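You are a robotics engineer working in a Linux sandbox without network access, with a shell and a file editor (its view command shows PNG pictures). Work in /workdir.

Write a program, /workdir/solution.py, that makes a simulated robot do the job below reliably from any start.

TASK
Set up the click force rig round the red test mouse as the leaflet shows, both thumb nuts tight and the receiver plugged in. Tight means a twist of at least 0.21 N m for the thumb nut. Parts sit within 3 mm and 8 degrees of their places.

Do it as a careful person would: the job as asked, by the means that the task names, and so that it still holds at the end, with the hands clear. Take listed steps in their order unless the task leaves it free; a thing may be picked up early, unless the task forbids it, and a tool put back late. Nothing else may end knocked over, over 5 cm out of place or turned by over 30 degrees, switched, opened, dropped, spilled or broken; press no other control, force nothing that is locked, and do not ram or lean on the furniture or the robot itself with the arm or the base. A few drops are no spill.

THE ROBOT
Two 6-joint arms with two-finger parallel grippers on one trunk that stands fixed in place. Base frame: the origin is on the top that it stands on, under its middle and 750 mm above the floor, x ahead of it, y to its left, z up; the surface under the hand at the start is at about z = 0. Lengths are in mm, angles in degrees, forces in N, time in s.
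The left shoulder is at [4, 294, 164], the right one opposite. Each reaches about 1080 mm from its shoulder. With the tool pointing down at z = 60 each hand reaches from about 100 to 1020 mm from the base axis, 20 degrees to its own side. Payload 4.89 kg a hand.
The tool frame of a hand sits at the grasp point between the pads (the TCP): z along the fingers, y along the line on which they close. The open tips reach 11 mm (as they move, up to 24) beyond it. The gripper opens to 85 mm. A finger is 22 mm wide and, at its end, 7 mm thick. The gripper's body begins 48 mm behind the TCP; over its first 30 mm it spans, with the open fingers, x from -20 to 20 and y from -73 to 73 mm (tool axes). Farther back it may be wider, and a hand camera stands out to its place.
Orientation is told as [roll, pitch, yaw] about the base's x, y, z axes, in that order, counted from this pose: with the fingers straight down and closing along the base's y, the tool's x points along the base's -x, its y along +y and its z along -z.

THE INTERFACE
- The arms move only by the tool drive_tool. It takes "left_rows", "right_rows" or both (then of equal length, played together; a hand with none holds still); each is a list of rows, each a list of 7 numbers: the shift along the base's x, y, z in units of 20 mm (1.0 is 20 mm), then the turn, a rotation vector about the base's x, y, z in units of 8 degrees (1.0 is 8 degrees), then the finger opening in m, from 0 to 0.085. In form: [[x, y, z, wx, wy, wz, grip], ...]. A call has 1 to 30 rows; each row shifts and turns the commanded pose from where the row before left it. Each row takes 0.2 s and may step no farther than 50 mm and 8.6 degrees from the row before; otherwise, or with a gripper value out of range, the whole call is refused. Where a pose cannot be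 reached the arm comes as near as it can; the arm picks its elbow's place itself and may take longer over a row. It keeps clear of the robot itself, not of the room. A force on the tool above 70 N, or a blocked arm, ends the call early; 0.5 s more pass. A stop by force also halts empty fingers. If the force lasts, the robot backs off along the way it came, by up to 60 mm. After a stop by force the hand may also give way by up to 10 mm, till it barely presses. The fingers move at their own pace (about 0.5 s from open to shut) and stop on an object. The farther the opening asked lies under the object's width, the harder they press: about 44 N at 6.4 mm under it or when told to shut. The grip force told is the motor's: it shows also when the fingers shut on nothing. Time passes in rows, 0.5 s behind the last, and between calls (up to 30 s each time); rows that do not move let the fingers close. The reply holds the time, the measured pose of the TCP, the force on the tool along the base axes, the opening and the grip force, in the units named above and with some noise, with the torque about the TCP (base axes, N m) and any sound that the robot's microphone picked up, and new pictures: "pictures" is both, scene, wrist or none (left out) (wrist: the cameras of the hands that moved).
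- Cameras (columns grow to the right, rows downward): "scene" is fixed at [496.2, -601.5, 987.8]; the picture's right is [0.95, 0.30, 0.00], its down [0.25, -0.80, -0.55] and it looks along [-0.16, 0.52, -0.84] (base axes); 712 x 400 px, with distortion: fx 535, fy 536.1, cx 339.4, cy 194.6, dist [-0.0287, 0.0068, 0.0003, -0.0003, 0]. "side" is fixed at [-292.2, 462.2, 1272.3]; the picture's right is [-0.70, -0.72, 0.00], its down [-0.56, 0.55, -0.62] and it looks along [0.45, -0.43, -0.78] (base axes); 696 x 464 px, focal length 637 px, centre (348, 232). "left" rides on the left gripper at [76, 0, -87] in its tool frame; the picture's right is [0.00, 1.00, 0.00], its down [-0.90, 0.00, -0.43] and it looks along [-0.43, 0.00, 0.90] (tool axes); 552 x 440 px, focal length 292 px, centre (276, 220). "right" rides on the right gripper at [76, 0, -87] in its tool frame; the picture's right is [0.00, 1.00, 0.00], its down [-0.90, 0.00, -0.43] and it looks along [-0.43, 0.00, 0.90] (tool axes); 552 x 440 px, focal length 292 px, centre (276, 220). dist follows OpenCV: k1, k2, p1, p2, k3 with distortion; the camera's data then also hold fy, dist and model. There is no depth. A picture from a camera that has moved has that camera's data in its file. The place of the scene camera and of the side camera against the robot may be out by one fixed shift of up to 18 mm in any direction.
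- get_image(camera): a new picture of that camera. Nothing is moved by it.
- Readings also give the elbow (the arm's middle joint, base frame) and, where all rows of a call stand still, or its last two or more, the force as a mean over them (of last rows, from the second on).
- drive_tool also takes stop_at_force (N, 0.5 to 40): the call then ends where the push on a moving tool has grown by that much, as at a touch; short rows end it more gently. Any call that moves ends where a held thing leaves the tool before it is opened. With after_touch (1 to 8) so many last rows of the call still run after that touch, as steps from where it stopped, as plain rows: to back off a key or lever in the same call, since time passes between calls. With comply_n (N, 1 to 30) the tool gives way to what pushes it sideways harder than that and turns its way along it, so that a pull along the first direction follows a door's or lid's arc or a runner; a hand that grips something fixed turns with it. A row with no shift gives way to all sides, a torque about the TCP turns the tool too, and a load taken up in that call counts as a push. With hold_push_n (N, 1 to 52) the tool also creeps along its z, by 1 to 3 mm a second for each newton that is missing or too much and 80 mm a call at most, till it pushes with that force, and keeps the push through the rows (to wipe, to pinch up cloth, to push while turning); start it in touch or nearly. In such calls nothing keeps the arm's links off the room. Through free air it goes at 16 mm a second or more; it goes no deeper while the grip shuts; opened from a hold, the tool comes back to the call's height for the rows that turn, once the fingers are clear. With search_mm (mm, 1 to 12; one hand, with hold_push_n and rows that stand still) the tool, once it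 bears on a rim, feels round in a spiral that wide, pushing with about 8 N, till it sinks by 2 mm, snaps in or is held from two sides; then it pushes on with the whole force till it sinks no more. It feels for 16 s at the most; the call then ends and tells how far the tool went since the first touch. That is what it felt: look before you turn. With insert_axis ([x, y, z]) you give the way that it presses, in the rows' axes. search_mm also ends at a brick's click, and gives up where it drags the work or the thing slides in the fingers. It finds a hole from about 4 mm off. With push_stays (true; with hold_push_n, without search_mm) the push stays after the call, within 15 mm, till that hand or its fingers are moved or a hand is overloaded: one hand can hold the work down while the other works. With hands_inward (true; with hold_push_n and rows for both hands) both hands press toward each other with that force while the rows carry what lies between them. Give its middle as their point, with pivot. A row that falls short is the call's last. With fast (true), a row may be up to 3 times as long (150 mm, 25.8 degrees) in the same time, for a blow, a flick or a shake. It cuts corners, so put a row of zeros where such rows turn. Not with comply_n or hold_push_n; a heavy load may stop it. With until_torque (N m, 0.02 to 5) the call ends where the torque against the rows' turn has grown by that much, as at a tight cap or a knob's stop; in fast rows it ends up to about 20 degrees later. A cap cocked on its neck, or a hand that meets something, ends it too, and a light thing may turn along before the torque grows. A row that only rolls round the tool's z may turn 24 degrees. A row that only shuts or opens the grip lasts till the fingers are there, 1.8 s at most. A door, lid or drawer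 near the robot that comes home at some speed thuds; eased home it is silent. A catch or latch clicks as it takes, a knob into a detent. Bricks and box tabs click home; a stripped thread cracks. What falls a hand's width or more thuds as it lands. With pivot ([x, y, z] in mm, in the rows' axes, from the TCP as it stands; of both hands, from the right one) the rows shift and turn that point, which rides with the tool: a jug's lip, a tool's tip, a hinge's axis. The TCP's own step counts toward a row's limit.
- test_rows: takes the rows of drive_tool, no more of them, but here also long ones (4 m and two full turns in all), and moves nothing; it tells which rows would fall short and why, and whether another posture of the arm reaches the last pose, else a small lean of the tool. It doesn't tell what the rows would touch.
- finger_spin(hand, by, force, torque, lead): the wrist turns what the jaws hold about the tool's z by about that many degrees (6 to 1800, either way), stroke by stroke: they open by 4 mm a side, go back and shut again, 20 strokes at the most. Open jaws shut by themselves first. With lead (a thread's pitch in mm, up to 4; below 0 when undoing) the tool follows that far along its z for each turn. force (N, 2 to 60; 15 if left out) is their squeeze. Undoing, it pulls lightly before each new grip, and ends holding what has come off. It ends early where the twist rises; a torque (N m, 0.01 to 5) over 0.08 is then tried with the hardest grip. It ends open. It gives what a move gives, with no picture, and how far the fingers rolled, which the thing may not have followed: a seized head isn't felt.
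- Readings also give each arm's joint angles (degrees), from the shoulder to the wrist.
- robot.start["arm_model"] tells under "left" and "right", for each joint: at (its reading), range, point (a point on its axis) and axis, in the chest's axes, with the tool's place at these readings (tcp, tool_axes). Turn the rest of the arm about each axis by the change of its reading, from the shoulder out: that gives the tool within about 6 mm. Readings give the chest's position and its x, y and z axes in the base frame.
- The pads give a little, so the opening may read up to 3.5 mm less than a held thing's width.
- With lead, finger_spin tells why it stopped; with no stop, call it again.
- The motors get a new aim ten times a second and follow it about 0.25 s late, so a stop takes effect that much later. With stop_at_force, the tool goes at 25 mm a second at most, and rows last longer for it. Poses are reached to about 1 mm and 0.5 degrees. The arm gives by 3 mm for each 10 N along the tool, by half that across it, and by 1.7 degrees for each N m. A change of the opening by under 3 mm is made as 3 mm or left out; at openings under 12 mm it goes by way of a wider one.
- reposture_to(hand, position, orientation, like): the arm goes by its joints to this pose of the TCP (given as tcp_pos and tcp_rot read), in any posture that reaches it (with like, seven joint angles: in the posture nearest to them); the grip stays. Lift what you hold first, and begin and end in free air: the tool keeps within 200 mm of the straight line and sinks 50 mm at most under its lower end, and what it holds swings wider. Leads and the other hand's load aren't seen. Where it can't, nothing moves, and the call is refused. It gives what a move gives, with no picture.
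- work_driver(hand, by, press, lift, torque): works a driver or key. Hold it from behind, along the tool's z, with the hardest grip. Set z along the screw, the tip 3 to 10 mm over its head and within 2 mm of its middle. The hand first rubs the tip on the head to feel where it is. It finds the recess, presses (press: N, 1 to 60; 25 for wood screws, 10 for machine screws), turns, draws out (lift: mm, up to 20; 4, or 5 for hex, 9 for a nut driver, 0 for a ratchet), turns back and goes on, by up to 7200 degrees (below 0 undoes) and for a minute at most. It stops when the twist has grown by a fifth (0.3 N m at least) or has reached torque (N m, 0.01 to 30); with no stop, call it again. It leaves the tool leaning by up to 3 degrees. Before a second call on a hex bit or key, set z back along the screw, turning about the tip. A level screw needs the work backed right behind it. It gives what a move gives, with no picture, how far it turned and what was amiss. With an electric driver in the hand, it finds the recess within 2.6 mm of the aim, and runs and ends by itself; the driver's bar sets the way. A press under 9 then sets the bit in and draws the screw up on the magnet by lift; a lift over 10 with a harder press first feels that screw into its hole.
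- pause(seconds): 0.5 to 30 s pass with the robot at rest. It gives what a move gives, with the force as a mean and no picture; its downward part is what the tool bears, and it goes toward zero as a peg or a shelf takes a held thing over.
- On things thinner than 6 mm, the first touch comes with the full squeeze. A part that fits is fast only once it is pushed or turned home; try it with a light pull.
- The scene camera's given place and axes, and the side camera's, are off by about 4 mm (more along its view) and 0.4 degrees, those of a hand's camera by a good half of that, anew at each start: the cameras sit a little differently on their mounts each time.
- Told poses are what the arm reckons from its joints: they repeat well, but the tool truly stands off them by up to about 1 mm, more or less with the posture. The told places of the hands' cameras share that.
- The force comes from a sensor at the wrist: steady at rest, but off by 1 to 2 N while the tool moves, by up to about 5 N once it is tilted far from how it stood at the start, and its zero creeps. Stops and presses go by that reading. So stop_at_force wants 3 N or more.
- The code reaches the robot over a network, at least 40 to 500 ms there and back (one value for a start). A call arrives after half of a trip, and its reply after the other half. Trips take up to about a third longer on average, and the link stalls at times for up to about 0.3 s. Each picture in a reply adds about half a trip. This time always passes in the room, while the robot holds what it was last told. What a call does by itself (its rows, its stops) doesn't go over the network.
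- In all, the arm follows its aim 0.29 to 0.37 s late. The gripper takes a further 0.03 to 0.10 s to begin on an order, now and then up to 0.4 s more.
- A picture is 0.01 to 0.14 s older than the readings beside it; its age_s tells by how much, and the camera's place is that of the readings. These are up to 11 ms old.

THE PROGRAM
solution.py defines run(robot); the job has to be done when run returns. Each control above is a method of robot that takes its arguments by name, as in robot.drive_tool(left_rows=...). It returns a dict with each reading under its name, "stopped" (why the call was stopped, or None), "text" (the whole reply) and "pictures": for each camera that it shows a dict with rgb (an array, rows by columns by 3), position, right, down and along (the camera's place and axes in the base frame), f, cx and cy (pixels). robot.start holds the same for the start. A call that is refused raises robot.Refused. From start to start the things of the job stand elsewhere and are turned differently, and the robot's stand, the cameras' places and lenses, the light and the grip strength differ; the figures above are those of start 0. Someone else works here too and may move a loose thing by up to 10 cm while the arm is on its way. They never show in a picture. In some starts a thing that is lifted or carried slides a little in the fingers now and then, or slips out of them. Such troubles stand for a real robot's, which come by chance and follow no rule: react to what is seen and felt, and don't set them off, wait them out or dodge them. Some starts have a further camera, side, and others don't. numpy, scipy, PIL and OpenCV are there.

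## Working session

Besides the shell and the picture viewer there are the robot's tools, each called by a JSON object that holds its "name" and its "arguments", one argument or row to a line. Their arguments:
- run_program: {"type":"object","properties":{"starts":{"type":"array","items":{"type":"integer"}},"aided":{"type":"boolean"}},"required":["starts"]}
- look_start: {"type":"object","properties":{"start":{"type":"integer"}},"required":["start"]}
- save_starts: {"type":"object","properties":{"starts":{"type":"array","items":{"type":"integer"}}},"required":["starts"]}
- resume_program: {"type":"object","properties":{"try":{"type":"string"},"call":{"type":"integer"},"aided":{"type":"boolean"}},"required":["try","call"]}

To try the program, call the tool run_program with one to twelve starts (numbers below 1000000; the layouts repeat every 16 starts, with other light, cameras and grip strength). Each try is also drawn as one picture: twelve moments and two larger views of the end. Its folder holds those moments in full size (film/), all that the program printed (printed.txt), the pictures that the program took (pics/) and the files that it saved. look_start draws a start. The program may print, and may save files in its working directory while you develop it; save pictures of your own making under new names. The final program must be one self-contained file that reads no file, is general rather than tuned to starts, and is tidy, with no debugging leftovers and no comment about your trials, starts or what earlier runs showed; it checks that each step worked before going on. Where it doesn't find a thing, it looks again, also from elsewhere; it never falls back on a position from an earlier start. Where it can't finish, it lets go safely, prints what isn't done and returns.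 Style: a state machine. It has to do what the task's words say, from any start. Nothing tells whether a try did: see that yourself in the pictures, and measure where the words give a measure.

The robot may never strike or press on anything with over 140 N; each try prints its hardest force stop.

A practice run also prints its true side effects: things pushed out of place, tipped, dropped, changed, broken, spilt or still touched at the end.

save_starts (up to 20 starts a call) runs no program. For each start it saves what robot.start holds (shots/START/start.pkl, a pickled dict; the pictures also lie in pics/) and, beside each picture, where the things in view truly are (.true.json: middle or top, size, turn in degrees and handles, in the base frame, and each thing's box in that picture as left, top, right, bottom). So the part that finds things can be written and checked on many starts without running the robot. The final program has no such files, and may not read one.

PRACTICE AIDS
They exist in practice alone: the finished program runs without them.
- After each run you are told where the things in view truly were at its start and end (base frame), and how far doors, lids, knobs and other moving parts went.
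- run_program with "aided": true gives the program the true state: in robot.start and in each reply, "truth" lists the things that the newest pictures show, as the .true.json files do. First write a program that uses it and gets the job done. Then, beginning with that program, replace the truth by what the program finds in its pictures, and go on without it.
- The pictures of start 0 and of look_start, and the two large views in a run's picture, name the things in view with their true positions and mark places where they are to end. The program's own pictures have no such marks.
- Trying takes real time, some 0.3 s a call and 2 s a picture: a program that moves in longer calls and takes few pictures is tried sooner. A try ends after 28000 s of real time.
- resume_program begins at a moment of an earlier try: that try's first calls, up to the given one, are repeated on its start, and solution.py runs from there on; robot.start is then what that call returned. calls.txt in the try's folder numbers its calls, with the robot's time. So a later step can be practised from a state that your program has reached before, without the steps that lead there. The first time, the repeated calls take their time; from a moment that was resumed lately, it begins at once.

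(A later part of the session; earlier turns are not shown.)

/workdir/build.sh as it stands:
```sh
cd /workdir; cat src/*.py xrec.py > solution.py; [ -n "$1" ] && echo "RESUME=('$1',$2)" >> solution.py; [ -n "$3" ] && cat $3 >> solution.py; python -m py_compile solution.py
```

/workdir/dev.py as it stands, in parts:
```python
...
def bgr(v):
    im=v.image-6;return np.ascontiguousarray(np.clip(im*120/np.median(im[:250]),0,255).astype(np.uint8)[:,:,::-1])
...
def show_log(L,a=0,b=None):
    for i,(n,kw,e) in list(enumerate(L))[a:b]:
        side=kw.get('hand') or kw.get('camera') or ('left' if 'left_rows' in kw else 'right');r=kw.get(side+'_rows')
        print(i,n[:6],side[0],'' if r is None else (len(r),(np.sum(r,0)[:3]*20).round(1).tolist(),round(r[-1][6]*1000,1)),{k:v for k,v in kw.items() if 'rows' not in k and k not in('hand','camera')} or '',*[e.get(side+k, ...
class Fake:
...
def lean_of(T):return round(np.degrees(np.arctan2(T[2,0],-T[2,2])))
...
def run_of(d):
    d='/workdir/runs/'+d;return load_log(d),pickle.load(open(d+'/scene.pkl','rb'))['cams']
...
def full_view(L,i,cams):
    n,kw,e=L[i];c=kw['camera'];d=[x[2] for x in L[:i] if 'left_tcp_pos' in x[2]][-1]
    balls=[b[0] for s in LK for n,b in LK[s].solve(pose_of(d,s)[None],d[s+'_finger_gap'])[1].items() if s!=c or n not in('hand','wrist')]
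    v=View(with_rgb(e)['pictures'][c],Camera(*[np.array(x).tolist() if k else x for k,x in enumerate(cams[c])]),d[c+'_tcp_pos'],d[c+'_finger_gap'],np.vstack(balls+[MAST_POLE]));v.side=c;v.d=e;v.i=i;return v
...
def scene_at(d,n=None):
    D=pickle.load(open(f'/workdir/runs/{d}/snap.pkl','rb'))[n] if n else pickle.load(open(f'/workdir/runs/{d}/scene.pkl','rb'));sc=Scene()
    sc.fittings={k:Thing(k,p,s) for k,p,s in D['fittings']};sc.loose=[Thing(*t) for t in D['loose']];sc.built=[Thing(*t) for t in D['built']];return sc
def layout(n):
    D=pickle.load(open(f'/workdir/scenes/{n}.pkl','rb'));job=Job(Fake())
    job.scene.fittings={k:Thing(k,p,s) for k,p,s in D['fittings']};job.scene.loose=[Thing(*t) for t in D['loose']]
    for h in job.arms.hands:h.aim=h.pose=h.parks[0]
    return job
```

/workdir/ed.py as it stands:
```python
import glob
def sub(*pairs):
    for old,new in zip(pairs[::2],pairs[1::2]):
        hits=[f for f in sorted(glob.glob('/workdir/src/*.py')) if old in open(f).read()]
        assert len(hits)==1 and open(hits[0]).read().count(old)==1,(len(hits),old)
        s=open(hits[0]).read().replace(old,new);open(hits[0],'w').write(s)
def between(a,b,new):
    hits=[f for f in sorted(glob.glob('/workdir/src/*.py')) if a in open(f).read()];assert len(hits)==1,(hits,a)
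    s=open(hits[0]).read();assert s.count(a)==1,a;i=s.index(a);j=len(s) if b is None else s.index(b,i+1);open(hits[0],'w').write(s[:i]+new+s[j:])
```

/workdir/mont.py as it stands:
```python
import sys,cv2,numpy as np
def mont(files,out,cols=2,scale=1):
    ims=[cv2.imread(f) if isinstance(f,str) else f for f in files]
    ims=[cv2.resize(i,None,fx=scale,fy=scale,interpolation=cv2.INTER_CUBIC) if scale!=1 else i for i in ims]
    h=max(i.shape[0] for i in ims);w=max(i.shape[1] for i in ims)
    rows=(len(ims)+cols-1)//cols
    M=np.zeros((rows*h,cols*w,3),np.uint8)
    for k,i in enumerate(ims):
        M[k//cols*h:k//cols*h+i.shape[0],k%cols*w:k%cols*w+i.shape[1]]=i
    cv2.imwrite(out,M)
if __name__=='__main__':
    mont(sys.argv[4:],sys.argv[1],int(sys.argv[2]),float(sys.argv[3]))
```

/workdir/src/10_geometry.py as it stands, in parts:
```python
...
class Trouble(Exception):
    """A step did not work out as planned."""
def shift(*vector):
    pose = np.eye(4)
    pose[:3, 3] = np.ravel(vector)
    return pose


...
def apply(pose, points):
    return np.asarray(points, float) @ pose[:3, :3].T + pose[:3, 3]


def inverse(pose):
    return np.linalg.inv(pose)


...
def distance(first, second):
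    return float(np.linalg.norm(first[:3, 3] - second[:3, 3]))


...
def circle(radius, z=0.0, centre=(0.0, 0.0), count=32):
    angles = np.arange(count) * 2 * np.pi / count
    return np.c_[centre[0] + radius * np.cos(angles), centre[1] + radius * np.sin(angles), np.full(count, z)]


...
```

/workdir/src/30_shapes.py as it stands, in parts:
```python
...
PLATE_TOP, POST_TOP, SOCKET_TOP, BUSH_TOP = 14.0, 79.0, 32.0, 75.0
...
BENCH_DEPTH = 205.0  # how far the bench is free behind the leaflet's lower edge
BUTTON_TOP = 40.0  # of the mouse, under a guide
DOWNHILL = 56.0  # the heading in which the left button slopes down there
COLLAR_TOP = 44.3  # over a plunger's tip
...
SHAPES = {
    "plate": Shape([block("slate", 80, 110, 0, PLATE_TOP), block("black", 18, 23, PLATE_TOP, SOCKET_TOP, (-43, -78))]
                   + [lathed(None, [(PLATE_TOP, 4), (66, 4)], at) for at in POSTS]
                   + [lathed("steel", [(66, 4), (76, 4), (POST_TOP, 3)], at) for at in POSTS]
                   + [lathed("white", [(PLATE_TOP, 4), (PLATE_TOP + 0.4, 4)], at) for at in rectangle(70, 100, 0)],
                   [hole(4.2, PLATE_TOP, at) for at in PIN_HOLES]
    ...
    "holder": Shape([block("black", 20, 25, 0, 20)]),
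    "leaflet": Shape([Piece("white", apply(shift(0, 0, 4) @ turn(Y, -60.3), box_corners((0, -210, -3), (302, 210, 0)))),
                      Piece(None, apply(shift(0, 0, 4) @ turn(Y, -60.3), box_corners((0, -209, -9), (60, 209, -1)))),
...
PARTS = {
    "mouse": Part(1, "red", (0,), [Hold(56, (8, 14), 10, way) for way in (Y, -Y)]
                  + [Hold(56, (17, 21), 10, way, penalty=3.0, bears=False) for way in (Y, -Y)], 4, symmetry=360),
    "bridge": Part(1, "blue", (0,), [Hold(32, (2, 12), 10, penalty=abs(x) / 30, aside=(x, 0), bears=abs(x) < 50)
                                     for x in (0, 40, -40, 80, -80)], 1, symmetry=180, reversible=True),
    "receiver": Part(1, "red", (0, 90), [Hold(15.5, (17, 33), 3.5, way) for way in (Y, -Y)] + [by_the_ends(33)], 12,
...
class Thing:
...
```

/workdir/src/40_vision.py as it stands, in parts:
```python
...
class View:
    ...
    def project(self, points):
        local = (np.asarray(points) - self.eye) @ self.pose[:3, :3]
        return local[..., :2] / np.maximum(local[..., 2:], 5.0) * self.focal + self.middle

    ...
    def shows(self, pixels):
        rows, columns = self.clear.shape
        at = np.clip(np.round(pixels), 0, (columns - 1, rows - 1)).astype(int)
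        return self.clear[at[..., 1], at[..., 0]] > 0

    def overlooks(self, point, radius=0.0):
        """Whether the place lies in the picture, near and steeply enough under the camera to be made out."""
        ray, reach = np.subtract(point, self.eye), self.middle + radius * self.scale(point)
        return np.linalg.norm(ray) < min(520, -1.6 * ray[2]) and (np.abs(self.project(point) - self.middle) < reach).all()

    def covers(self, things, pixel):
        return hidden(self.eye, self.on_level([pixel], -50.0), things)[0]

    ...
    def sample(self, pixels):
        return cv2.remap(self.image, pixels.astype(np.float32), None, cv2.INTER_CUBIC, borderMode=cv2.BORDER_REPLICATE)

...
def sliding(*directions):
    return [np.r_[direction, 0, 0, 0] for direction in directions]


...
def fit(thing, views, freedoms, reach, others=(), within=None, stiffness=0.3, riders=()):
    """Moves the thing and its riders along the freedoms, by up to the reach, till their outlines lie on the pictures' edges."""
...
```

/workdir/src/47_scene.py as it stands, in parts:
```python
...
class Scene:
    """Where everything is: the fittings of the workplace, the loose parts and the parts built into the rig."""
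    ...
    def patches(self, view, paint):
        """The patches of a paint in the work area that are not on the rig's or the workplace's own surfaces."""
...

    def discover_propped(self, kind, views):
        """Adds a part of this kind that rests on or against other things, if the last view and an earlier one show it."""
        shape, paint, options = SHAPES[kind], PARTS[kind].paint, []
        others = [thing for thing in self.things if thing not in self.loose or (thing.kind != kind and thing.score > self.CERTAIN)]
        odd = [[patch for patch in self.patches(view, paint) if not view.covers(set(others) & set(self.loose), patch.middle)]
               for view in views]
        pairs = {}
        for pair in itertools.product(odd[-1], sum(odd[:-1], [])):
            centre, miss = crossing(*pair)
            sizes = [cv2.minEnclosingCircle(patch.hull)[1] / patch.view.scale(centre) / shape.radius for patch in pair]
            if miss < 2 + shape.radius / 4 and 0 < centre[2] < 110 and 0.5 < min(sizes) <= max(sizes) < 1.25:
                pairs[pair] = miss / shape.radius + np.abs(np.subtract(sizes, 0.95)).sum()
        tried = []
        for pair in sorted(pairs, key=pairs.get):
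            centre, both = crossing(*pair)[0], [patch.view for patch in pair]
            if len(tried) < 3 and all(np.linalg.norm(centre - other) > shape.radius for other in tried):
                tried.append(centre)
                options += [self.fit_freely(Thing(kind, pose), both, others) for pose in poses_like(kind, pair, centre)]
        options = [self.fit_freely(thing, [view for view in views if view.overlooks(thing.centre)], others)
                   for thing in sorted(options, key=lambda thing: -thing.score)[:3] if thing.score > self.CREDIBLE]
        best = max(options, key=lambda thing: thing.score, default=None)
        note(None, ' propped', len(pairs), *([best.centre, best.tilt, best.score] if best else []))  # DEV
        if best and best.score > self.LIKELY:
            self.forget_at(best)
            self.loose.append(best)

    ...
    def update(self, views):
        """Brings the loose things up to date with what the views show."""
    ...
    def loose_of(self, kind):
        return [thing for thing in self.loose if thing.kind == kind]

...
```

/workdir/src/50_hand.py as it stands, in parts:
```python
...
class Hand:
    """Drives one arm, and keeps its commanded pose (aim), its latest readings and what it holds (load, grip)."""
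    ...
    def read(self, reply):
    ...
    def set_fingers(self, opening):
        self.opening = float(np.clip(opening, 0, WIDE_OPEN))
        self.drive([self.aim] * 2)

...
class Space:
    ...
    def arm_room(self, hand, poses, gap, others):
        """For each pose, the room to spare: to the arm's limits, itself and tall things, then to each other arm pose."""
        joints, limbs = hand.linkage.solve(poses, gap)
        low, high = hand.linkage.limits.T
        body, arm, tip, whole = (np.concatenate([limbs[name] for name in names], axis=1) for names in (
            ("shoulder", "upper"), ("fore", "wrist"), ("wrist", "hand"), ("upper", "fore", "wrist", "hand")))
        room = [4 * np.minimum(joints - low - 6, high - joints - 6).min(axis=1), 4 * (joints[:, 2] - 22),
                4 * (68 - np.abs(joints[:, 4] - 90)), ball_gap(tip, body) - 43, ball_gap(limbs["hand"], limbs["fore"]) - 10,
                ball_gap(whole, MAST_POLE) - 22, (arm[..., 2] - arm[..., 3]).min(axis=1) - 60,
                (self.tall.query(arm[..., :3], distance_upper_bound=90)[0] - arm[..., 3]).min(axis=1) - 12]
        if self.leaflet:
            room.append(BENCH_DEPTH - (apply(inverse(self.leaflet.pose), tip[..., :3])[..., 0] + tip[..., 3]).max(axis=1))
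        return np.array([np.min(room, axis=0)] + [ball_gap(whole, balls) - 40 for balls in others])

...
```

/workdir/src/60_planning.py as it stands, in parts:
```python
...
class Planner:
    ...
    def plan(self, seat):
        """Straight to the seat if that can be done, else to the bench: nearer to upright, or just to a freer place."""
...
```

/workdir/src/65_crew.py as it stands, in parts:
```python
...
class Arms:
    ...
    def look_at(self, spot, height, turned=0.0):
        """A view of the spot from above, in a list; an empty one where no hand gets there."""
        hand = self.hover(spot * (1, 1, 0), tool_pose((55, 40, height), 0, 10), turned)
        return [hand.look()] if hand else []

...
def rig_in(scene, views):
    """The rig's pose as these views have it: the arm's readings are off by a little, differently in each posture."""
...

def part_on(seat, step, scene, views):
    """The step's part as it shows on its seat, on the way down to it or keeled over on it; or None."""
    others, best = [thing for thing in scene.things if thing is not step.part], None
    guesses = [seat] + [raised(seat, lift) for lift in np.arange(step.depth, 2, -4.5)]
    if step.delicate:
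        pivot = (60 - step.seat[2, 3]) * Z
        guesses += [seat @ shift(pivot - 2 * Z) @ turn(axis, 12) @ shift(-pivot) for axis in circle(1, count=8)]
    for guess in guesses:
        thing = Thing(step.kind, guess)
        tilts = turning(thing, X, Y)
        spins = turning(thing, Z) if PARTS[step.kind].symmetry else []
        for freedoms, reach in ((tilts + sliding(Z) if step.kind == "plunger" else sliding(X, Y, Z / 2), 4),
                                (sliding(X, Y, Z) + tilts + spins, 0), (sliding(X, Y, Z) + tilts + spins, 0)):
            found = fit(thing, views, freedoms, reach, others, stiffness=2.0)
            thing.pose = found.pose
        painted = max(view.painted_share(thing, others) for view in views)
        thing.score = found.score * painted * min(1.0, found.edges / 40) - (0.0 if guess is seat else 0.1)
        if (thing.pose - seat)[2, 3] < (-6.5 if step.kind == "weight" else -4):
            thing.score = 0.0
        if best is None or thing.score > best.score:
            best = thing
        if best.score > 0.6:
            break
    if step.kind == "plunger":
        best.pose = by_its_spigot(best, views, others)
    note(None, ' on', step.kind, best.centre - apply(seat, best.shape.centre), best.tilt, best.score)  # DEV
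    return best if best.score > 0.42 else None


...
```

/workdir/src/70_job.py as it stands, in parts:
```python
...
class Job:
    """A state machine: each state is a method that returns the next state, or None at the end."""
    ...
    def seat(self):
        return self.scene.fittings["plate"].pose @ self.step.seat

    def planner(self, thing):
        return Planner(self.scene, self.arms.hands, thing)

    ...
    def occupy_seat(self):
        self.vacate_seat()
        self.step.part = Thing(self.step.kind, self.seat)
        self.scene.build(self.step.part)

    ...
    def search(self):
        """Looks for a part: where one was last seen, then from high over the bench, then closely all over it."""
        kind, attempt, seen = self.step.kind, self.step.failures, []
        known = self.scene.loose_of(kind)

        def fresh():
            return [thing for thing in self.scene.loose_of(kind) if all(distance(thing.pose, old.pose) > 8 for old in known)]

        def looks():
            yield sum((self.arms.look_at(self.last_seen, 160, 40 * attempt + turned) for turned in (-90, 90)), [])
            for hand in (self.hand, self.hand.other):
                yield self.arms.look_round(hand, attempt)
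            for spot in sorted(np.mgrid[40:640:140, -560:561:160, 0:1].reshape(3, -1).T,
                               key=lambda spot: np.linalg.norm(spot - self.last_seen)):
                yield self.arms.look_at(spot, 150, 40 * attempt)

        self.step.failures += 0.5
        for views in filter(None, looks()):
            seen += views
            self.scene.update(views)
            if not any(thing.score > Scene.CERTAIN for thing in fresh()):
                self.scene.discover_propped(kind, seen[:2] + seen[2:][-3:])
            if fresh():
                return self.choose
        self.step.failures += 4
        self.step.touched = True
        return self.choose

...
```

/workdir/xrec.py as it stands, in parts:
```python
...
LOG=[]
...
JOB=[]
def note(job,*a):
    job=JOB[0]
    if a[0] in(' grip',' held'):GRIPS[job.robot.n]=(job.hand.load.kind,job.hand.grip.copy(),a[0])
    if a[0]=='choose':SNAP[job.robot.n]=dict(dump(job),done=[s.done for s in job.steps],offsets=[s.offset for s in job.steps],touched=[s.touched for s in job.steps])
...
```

```bash
cd /workdir && export OMP_NUM_THREADS=1 && python - <<'E'
from ed import *
sub('''    def discover_propped(self, kind, views):
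        """Adds a part of this kind that rests on or against other things, if the last view and an earlier one show it."""
        shape, paint, options = SHAPES[kind], PARTS[kind].paint, []
''','''    def discover_propped(self, kind, new_views, old_views):
        """Adds a part of this kind that rests on or against other things, if a new view and some other show it."""
        shape, views, options = SHAPES[kind], new_views + old_views, []
''','''        odd = [[patch for patch in self.patches(view, paint) if not view.covers(set(others) & set(self.loose), patch.middle)]
               for view in views]
        pairs = {}
        for pair in itertools.product(odd[-1], sum(odd[:-1], [])):
''','''        odd = [patch for view in views for patch in self.patches(view, PARTS[kind].paint)
               if not view.covers(set(others) & set(self.loose), patch.middle)]
        pairs = {}
        for pair in itertools.takewhile(lambda pair: pair[0].view in new_views, itertools.combinations(odd, 2)):
''','''            seen += views
            self.scene.update(views)
            if not any(thing.score > Scene.CERTAIN for thing in fresh()):
                self.scene.discover_propped(kind, seen[:2] + seen[2:][-3:])
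            if fresh():
                return self.choose
''','''            self.scene.update(views)
            if not any(thing.score > Scene.CERTAIN for thing in fresh()):
                self.scene.discover_propped(kind, views, sorted(seen, key=lambda view: distance(view.pose, views[0].pose))[:3])
            if fresh():
                return self.choose
            seen += views
''')
E
cat > q2.py <<'E'
from dev import *
import dev
def nt(j,*a):print(*a)
dev.note=nt
L,C=run_of('025_start19');job=layout(3);job.scene=sc=scene_at('025_start19',199);job.arms.scene=sc;job.step=job.steps[5]
V={i:full_view(L,i,C) for i in (185,187,189,192,194,197,199,201,203)}
for a,b in itertools.combinations(V,2):
    sc.loose=[x for x in sc.loose if x.kind!='mouse'];print(a,b,end='');sc.discover_propped('mouse',[V[a],V[b]],[])
    if sc.loose_of('mouse'):th=sc.loose_of('mouse')[0]
sc.loose=[x for x in sc.loose if x.kind!='mouse']+[th]
t=time.time();p=job.planner(th).plan(job.seat)
print(th.pose[2,:3],p and (p.hand.side,p.grip[:3,3],p.seats,p.hold.bears,p.cost,p.pick.cost),time.time()-t)
L,C=run_of('018_start1');job.scene=sc=scene_at('018_start1',1249);job.arms.scene=sc;job.step=job.steps[16];sc.loose=[]
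sc.discover_propped('weight',[full_view(L,i,C) for i in (1238,1241,1243,1245)],[]);th=sc.loose_of('weight')[0];t=time.time();p=job.planner(th).plan(job.seat)
print(th.pose[2,:3],p and (p.hand.side,p.grip[:3,3],p.seats,p.hold.width,p.cost,p.pick.cost,lean_of(p.pick.pose)),time.time()-t)
job.scene=sc=scene_at('019_start24',745);job.arms.scene=sc;job.step=job.steps[14];th=sc.loose_of('plunger')[0];t=time.time();p=job.planner(th).plan(job.seat)
print(th.pose[2,:3],p and (p.hand.side,p.grip[:3,3],p.seats,p.hold.width,p.cost,p.pick.cost,lean_of(p.pick.pose)),time.time()-t)
L,C=run_of('019_start24');show_log(L,598,601)
E
python q2.py | cut -c1-220
```

```text
185 187 propped 0
185 189 propped 0
185 192 propped 1 [357.91 -74.33  40.68] 30.685030604126418 0.742160120923462
185 194 propped 1
185 197 propped 1 [357.88 -74.3   41.25] 29.858868528810284 0.6509298450068027
185 199 propped 1 [357.88 -74.25  41.16] 30.011893343322942 0.6838259505672917
185 201 propped 1 [357.82 -74.31  41.21] 30.852016706245713 0.7405551770635899
185 203 propped 1 [357.8  -74.5   41.57] 31.071660648090113 0.751135362940958
187 189 propped 1 [357.91 -74.15  40.46] 30.77658226754183 0.6775900588493387
187 192 propped 1 [357.76 -74.1   40.32] 30.052166652898563 0.6696781361648279
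187 194 propped 1 [357.62 -74.05  42.14] 31.53362752189788 0.5941375073586636
187 197 propped 1 [357.66 -73.85  42.  ] 30.39469243493511 0.6225491929072436
187 199 propped 1 [357.66 -73.86  41.82] 30.382853038578602 0.6625449175154796
187 201 propped 1 [357.54 -73.93  41.84] 30.839824424022805 0.7260089905250471
187 203 propped 1 [357.5  -74.13  41.55] 30.827796100461956 0.6662359461324407
189 192 propped 1
189 194 propped 1 [357.88 -74.59  41.03] 30.87758867618808 0.6922705668646085
189 197 propped 1
189 199 propped 1 [358.02 -74.36  40.82] 29.778346802060923 0.6885197289646753
189 201 propped 1 [357.92 -74.32  40.66] 30.790365886904222 0.7422515633023612
189 203 propped 1 [357.87 -74.58  41.1 ] 30.833555994725895 0.7564597603721303
192 194 propped 1 [357.38 -74.98  41.22] 30.319266905702406 0.6934819249452243
192 197 propped 1 [357.79 -74.58  40.92] 28.769923070941367 0.6438859686090089
192 199 propped 1 [357.87 -74.47  40.72] 29.032592295191137 0.671009090199882
192 201 propped 1 [357.75 -74.33  40.35] 29.995892740520127 0.7148216614913563
192 203 propped 1 [357.81 -74.64  40.94] 30.3616046471886 0.7324718428089574
194 197 propped 1 [357.6  -74.76  40.77] 28.58863991595696 0.563171738688038
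194 199 propped 1 [357.67 -74.91  40.16] 28.780041033662794 0.6179233923997821
194 201 propped 1 [358.36 -73.76  44.06] 30.33446556342979 0.5567373349153446
194 203 propped 1
197 199 propped 1 [357.71 -74.28  41.42] 28.81383942961575 0.5856421778895797
197 201 propped 1 [357.49 -74.02  42.12] 29.261249878678356 0.6445275031545861
197 203 propped 1 [357.69 -74.46  41.3 ] 28.865810322169917 0.6267240839572916
199 201 propped 1 [357.72 -73.94  41.87] 29.457751982375406 0.6622318270162383
199 203 propped 1 [357.84 -74.38  41.08] 29.051815515031674 0.6427775714337665
201 203 propped 0
[-0.01  0.49  0.87] ('left', array([-5.39,  0.  , 31.09]), False, True, np.float64(12.369730084150804), np.float64(4.357480868766833)) 2.199824810028076
 propped 1 [ 379.58 -125.68   75.68] 89.92470978880158 0.728410926282239
[-0.53 -0.85  0.  ] ('left', array([ 1.56,  0.  , 34.94]), False, 22, np.float64(11.967185875945269), np.float64(3.3833930361967566), 50) 1.8419389724731445
[-0.99  0.    0.16] ('left', array([ -5. , -42.2,  28.5]), False, 4.1, np.float64(11.983488948068745), np.float64(6.035736578734692), 0) 4.583474159240723
598 drive_ r (10, [298.6, 20.8, 0.0], 22.0)  [641.1, -589.8, 158.8] [-0.3, 11.0, -28.9] [-32.8, 3.8, 23.0] 24.8 4.8  head pan, tilt: [19.9, 64.9]
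599 get_im r         
600 drive_ r (17, [-479.1, -31.1, 0.0], 22.0)  [569.0, -596.1, 151.0] [-0.4, 9.1, -40.1] [0.8, 0.7, 0.3] 20.8 0.0 stopped in row 3 (right hand): the held thing left the tool; the commanded pose is now the measured one he
stopped in row 3 (right hand): the held thing left the tool; the commanded pose is now the measured one
```

```bash
cd /workdir && export OMP_NUM_THREADS=1 && python - <<'E'
from dev import *
L,C=run_of('019_start24')
ims=[cv2.resize(bgr(full_view(L,i,C))[::-1,::-1],(450,360)) for i in (599,602)]
print(L[0][2]['pictures'].keys(),[(k,t.centre) for k,t in scene_at('019_start24',745).fittings.items()])
ims.append(cv2.resize(cv2.imread(sorted(glob.glob('runs/019_start24/film/*'))[0]),(600,360)))
cv2.imwrite('o.png',np.hstack(ims))
# forces while travelling, over all recent runs
for d in sorted(glob.glob('runs/01[7-9]_*')+glob.glob('runs/025_*')):
    L=pickle.load(open(d+'/log.pkl','rb'))
    for i,(n,kw,e) in enumerate(L):
        if n=='drive_tool' and len(kw)==1:
            s='left' if 'left_rows' in kw else 'right'
            if np.linalg.norm(e[s+'_force'])>9 and np.abs(np.sum(kw[s+'_rows'],0)[:2]).max()>.5:print(d[5:],i,e[s+'_tcp_pos'],e[s+'_force'])
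E
ls shots/8/pics
```

```text
dict_keys(['scene', 'right', 'left', 'side']) [('mast', array([-4. ,  0. , 54.5])), ('plate', array([359.74, 119.94,  39.5 ])), ('leaflet', array([611.89, 119.32, 132.93])), ('rack', array([284.65, 370.21,  10.  ])), ('holder', array([250.8 , -93.25,  10.  ]))]
019_start24 598 [641.1, -589.8, 158.8] [-32.8, 3.8, 23.0]
019_start24 740 [644.3, -531.2, 159.4] [-6.3, -1.5, 15.9]
000_left.json
000_left.png
000_left.true.json
000_right.json
000_right.png
000_right.true.json
000_scene.json
000_scene.png
000_scene.true.json
000_side.json
000_side.png
000_side.true.json
```

View /workdir/o.png

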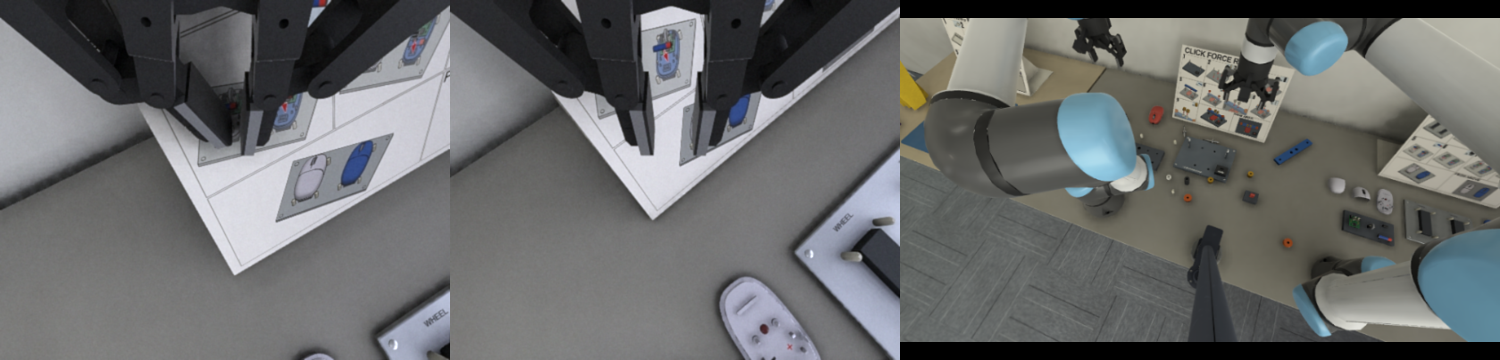

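```bash
cd /workdir && export OMP_NUM_THREADS=1 && python - <<'E'
from ed import *
sub('''            room.append(BENCH_DEPTH - (apply(inverse(self.leaflet.pose), tip[..., :3])[..., 0] + tip[..., 3]).max(axis=1))
''','''            x, y, z = np.moveaxis(apply(inverse(self.leaflet.pose), tip[..., :3]), -1, 0)
            off_neighbours = np.maximum(STATION_REACH - np.abs(y), z / np.tan(np.radians(LEAFLET_SLANT)) - x)
            room.append((np.minimum(BENCH_DEPTH - x, off_neighbours) - tip[..., 3]).min(axis=1))
''','''BUTTON_TOP = 40.0''','''STATION_REACH = 560.0  # farther to the sides stand the leaflets of other stations
LEAFLET_SLANT = 60.3
BUTTON_TOP = 40.0''',
'''            for spot in sorted(np.mgrid[40:640:140, -560:561:160, 0:1].reshape(3, -1).T,
                               key=lambda spot: np.linalg.norm(spot - self.last_seen)):
                yield self.arms.look_at(spot, 150, 40 * attempt)
''','''            for spot in sorted(np.mgrid[40:640:140, -560:561:160, 0:1].reshape(3, -1).T,
                               key=lambda spot: np.linalg.norm(spot - self.last_seen)):
                if np.linalg.norm(spot - self.seat[:3, 3]) < self.scene.work_radius:
                    yield self.arms.look_at(spot, 150, 40 * attempt)
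''')
E
sed -i 's/turn(Y, -60.3)/turn(Y, -LEAFLET_SLANT)/' src/30_shapes.py; grep -n "60\.3" src/*.py
cat > q3.py <<'E'
from dev import *
import dev
R=[]
def nt(j,*a):R.append(a)
dev.note=nt
def spig(plunger,views,others):
    spigot = Thing("spigot", shift(apply(plunger.pose, COLLAR_TOP * Z) - COLLAR_TOP * Z))
    length = spigot.shape.height - COLLAR_TOP
    leans = [np.r_[way / 2, np.degrees(np.cross(Z, way)) / length] for way in (X, Y)]
    spigot.pose = fit(spigot, views, leans, 8, others).pose
    f=fit(spigot, views, leans + sliding(X, Y, Z / 4), 0, others, stiffness=1.0);R.append(f.score);return f.pose
dev.by_its_spigot=spig
for d in sys.argv[1:]:
    L,C=run_of(d);S=pickle.load(open(f'runs/{d}/snap.pkl','rb'));out=[];seen=set()
    for n,D in sorted(S.items()):
        k=sum(D['done'])
        if k in seen or k==0 or k>15 or L[n][0]!='get_image' or L[n-2][0]!='get_image':continue
        seen.add(k);job=Job(Fake());job.scene=sc=scene_at(d,n);sc.built=[]
        for s in job.steps[:k]:job.step=s;job.occupy_seat()
        views=[full_view(L,i,C) for i in (n-2,n)];rig=rig_in(sc,views)
        for j in ([k] if k<13 else {13:[13,14],14:[13,14],15:[13,14,15,16]}[k]):
            s=job.steps[j]
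            if not views[0].overlooks((rig@s.seat)[:3,3]):continue
            part_on(rig@s.seat,s,sc,views)
            if s.kind=='plunger':out.append('%s%.2f/%.2f'%('P' if j<k else 'p',R[-1][-1],R[-2]))
            elif R[-1][-1]>.2:out.append('%s%.2f'%(s.kind,R[-1][-1]))
    print(d,*out,flush=True)
E
(python q3.py 025_start{16,17,21,24} 019_start{18,20} > a.txt & python q3.py 025_start{26,28,29} 019_start{23,38,24} > b.txt; wait); cat a.txt b.txt
```

```text
src/30_shapes.py:92:LEAFLET_SLANT = 60.3
025_start16 p0.37/0.21 p0.40/0.43 P0.58/0.63 p0.21/0.15 P0.60/0.65 P0.59/0.65
025_start17 pin0.25 pin0.25 p0.50/0.47 p0.39/0.42 P0.62/0.70 p0.28/0.24 P0.70/0.73 P0.72/0.67
025_start21 pin0.25 pin0.23 spacer0.22 spacer0.23 p0.35/0.52 p0.41/0.35 P0.59/0.63 p0.26/0.22 P0.63/0.67 P0.64/0.68
025_start24 p0.24/0.68 p0.40/0.25 P0.58/0.62 p0.27/0.25 P0.64/0.66 P0.66/0.68
019_start18 pin0.21 p0.30/0.37 p0.38/0.14 P0.75/0.65 p0.30/0.36 P0.67/0.69 P0.72/0.64
019_start20 p0.58/0.45 p0.45/0.43 P0.82/0.73 p0.40/0.40 P0.82/0.74 P0.78/0.76
025_start26 pin0.22 pin0.23 spacer0.25 p0.44/0.50 p0.39/0.24 P0.70/0.70 p0.27/0.23 P0.66/0.66 P0.66/0.70
025_start28 pin0.28 p0.24/0.58 p0.42/0.45 P0.58/0.67 p0.28/0.20 P0.58/0.62 P0.60/0.69
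025_start29 p0.64/0.54 p0.41/0.44 P0.77/0.74 p0.28/0.22 P0.67/0.70 P0.73/0.73
019_start23 pin0.21 spacer0.21 p0.54/0.46 p0.44/0.47 P0.80/0.70 p0.36/0.40 P0.77/0.68 P0.73/0.66
019_start38 spacer0.22 p0.46/0.52 p0.42/0.26 P0.84/0.69 p0.38/0.38 P0.80/0.69 P0.76/0.72
019_start24 p0.20/0.48 p0.40/0.18 P0.75/0.66 p0.48/0.44
```

```bash
cd /workdir && export OMP_NUM_THREADS=1 && cat > q3.py <<'E'
from dev import *
def ratio(seat,views):
    out=[]
    for view in views:
        mid,ring=(view.sample(view.project(apply(seat,circle(r,BUSH_TOP-BUTTON_TOP)))[None]).mean(axis=2) for r in (1.2,6.2))
        out.append(np.median(mid)/np.percentile(ring,20) if view.shows(view.project(apply(seat,(0,0,35)))) else 9)
    return out
for d in sys.argv[1:]:
    L,C=run_of(d);S=pickle.load(open(f'runs/{d}/snap.pkl','rb'));out=[];seen=set()
    for n,D in sorted(S.items()):
        k=sum(D['done'])
        if k in seen or k<13 or k>15 or L[n][0]!='get_image' or L[n-2][0]!='get_image':continue
        seen.add(k);job=Job(Fake());job.scene=sc=scene_at(d,n);sc.built=[]
        for s in job.steps[:k]:job.step=s;job.occupy_seat()
        views=[full_view(L,i,C) for i in (n-2,n)];rig=rig_in(sc,views)
        for j in (13,14):out.append('%s%.2f/%.2f'%('P' if j<k else 'p',*ratio(rig@shift(-.6,0,0)@job.steps[j].seat,views)))
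    print(d,*sorted(out),flush=True)
E
(python q3.py 025_start{16,17,21,24} 019_start{18,20} > a.txt & python q3.py 025_start{26,28,29} 019_start{23,38,24} > b.txt; wait); cat a.txt b.txt
```

```text
025_start16 P0.96/1.03 P1.03/0.93 P1.10/1.10 p0.20/0.23 p0.21/0.22 p0.23/0.21
025_start17 P0.84/0.88 P1.63/1.56 P1.72/1.36 p0.22/0.21 p0.22/0.25 p0.28/0.22
025_start21 P1.03/1.05 P1.20/1.14 P1.67/1.31 p0.21/0.23 p0.23/0.24 p9.00/9.00
025_start24 P0.83/0.95 P0.98/0.93 P1.03/1.05 p0.20/0.25 p0.26/0.29 p9.00/9.00
019_start18 P1.13/1.39 P1.39/1.17 P1.82/1.32 p0.19/0.18 p0.24/0.25 p9.00/9.00
019_start20 P0.89/0.74 P1.36/2.24 P1.65/1.39 p0.21/0.20 p0.21/0.24 p0.22/0.19
025_start26 P0.98/0.87 P0.98/1.02 P1.06/1.14 p0.18/0.17 p0.19/0.20 p0.25/0.26
025_start28 P1.02/0.91 P1.24/0.99 P1.83/0.99 p0.24/0.27 p0.31/0.30 p9.00/9.00
025_start29 P0.88/0.91 P0.94/1.01 P1.11/1.12 p0.22/0.18 p0.24/0.23 p0.29/0.27
019_start23 P1.16/1.80 P1.20/1.37 P1.56/1.23 p0.19/0.23 p0.20/0.21 p0.22/0.19
019_start38 P0.93/1.06 P1.30/1.74 P1.41/1.03 p0.17/0.28 p0.21/0.20 p9.00/9.00
019_start24 P1.20/1.12 p0.19/0.25 p0.21/0.22 p9.00/9.00
```

```bash
cd /workdir && export OMP_NUM_THREADS=1 && python - <<'E'
from ed import *
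sub('''def part_on(seat, step, scene, views):
    """The step's part as it shows on its seat, on the way down to it or keeled over on it; or None."""
''','''def bore_shows(top, views):
    """Whether the views look into the dark, empty bore of a bush that has its top face in this pose."""
    shades = [[view.sample(view.project(apply(top, circle(radius)))[None]).mean(axis=2) for radius in (1.2, 6.2)]
              for view in views if view.shows(view.project(top[:3, 3]))]
    return bool(shades) and all(np.median(bore) < 0.4 * np.percentile(face, 20) for bore, face in shades)


def part_on(seat, step, scene, views):
    """The step's part as it shows on its seat, on the way down to it or keeled over on it; or None."""
    if step.kind == "plunger" and bore_shows(seat @ shift(step.guide.offset + (BUSH_TOP - BUTTON_TOP) * Z), views):
        return None
''','np.median(bore) < 0.4 * np.percentile(face, 20) for bore, face in shades','np.median(middle) < 0.4 * np.percentile(face, 20) for middle, face in shades')
E
cat > xq.py <<'E'
import builtins
def print(*a,**k):
    if 'file' in k or not isinstance(a[0],str) or a[0].startswith(('Not done','The rig')):builtins.print(*a,**k)
def true_of(kind):
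    for e in LOG[::-1]:
        if 'truth' in e[2]:return ' '.join('%d,%d,%d/%d/%d'%(*t['centre'],t['yaw'],t['tilt']) for t in e[2]['truth'] if kind in t['name'])
verify0,release0,sits0=Job.verify,Job.release,sits;LAST={};REL=['']
def sits(part,seat):
    if part.kind=='weight':LAST[int(seat[1,3]<JOB[0].scene.fittings['plate'].pose[1,3])+1]=(part.centre-apply(seat,part.shape.centre)).round(1)
    return sits0(part,seat)
def release(self):
    if self.step.kind=='weight' and self.plan.seats:REL[0]=(self.hand.load.centre-apply(self.rig@self.step.seat,(0,0,9))).round(1)
    return release0(self)
def verify(self):
    st=self.step;LAST.clear();fresh=self.trued;nxt=verify0(self)
    if st.kind=='weight' and LAST and fresh:note(0,' RES',st.name[-1],float(st.guide.footing),REL[0],LAST[int(st.name[-1])],'ok' if st.done else 'BAD',true_of('weight'))
    return nxt
Job.verify,Job.release=verify,release
E
cat > x11.py <<'E'
RNG=np.random.default_rng();FATE={};NOW=[None];follow0,carry0,enter0=Hand.follow,Job.carry,Job.enter
def follow(self,poses):
    if not(NOW[0] and self.load):return follow0(self,poses)
    k={'lift':0,'enter':0,'carry':int(len(poses)*RNG.uniform(.3,1))}[NOW[0]];poses=(list(poses)+[poses[-1]]*2)[:k+2]
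    rows=self.rows(poses)
    for r in rows[self.side+'_rows'][k:]:r[6]=min(self.gap+10,85)/1000
    self.read(self.robot.drive_tool(**rows));self.aim=self.pose;self.set_fingers(max(self.opening-3,0));note(0,' DROP',NOW[0],self.load.kind,self.pose[:3,3].round(),true_of(self.load.kind));NOW[0]=None
    raise Trouble('test drop')
def carry(self):
    if self.step not in FATE and self.plan.seats:FATE[self.step]=RNG.choice(['lift','carry','enter'],p=[.2,.55,.25]) if RNG.random()<CHANCE.get(self.step.kind,.6) else None
    if FATE.get(self.step) in('lift','carry'):NOW[0],FATE[self.step]=FATE[self.step],None
    return carry0(self)
def enter(self):
    if FATE.get(self.step)=='enter':NOW[0],FATE[self.step]='enter',None
    return enter0(self)
Hand.follow,Job.carry,Job.enter=follow,carry,enter;CHANCE=dict(pin=.25);Job.PATIENCE=10
E
cat xq.py x11.py > /tmp/x.py; sh build.sh "" "" /tmp/x.py
```

```text
(no output)
```

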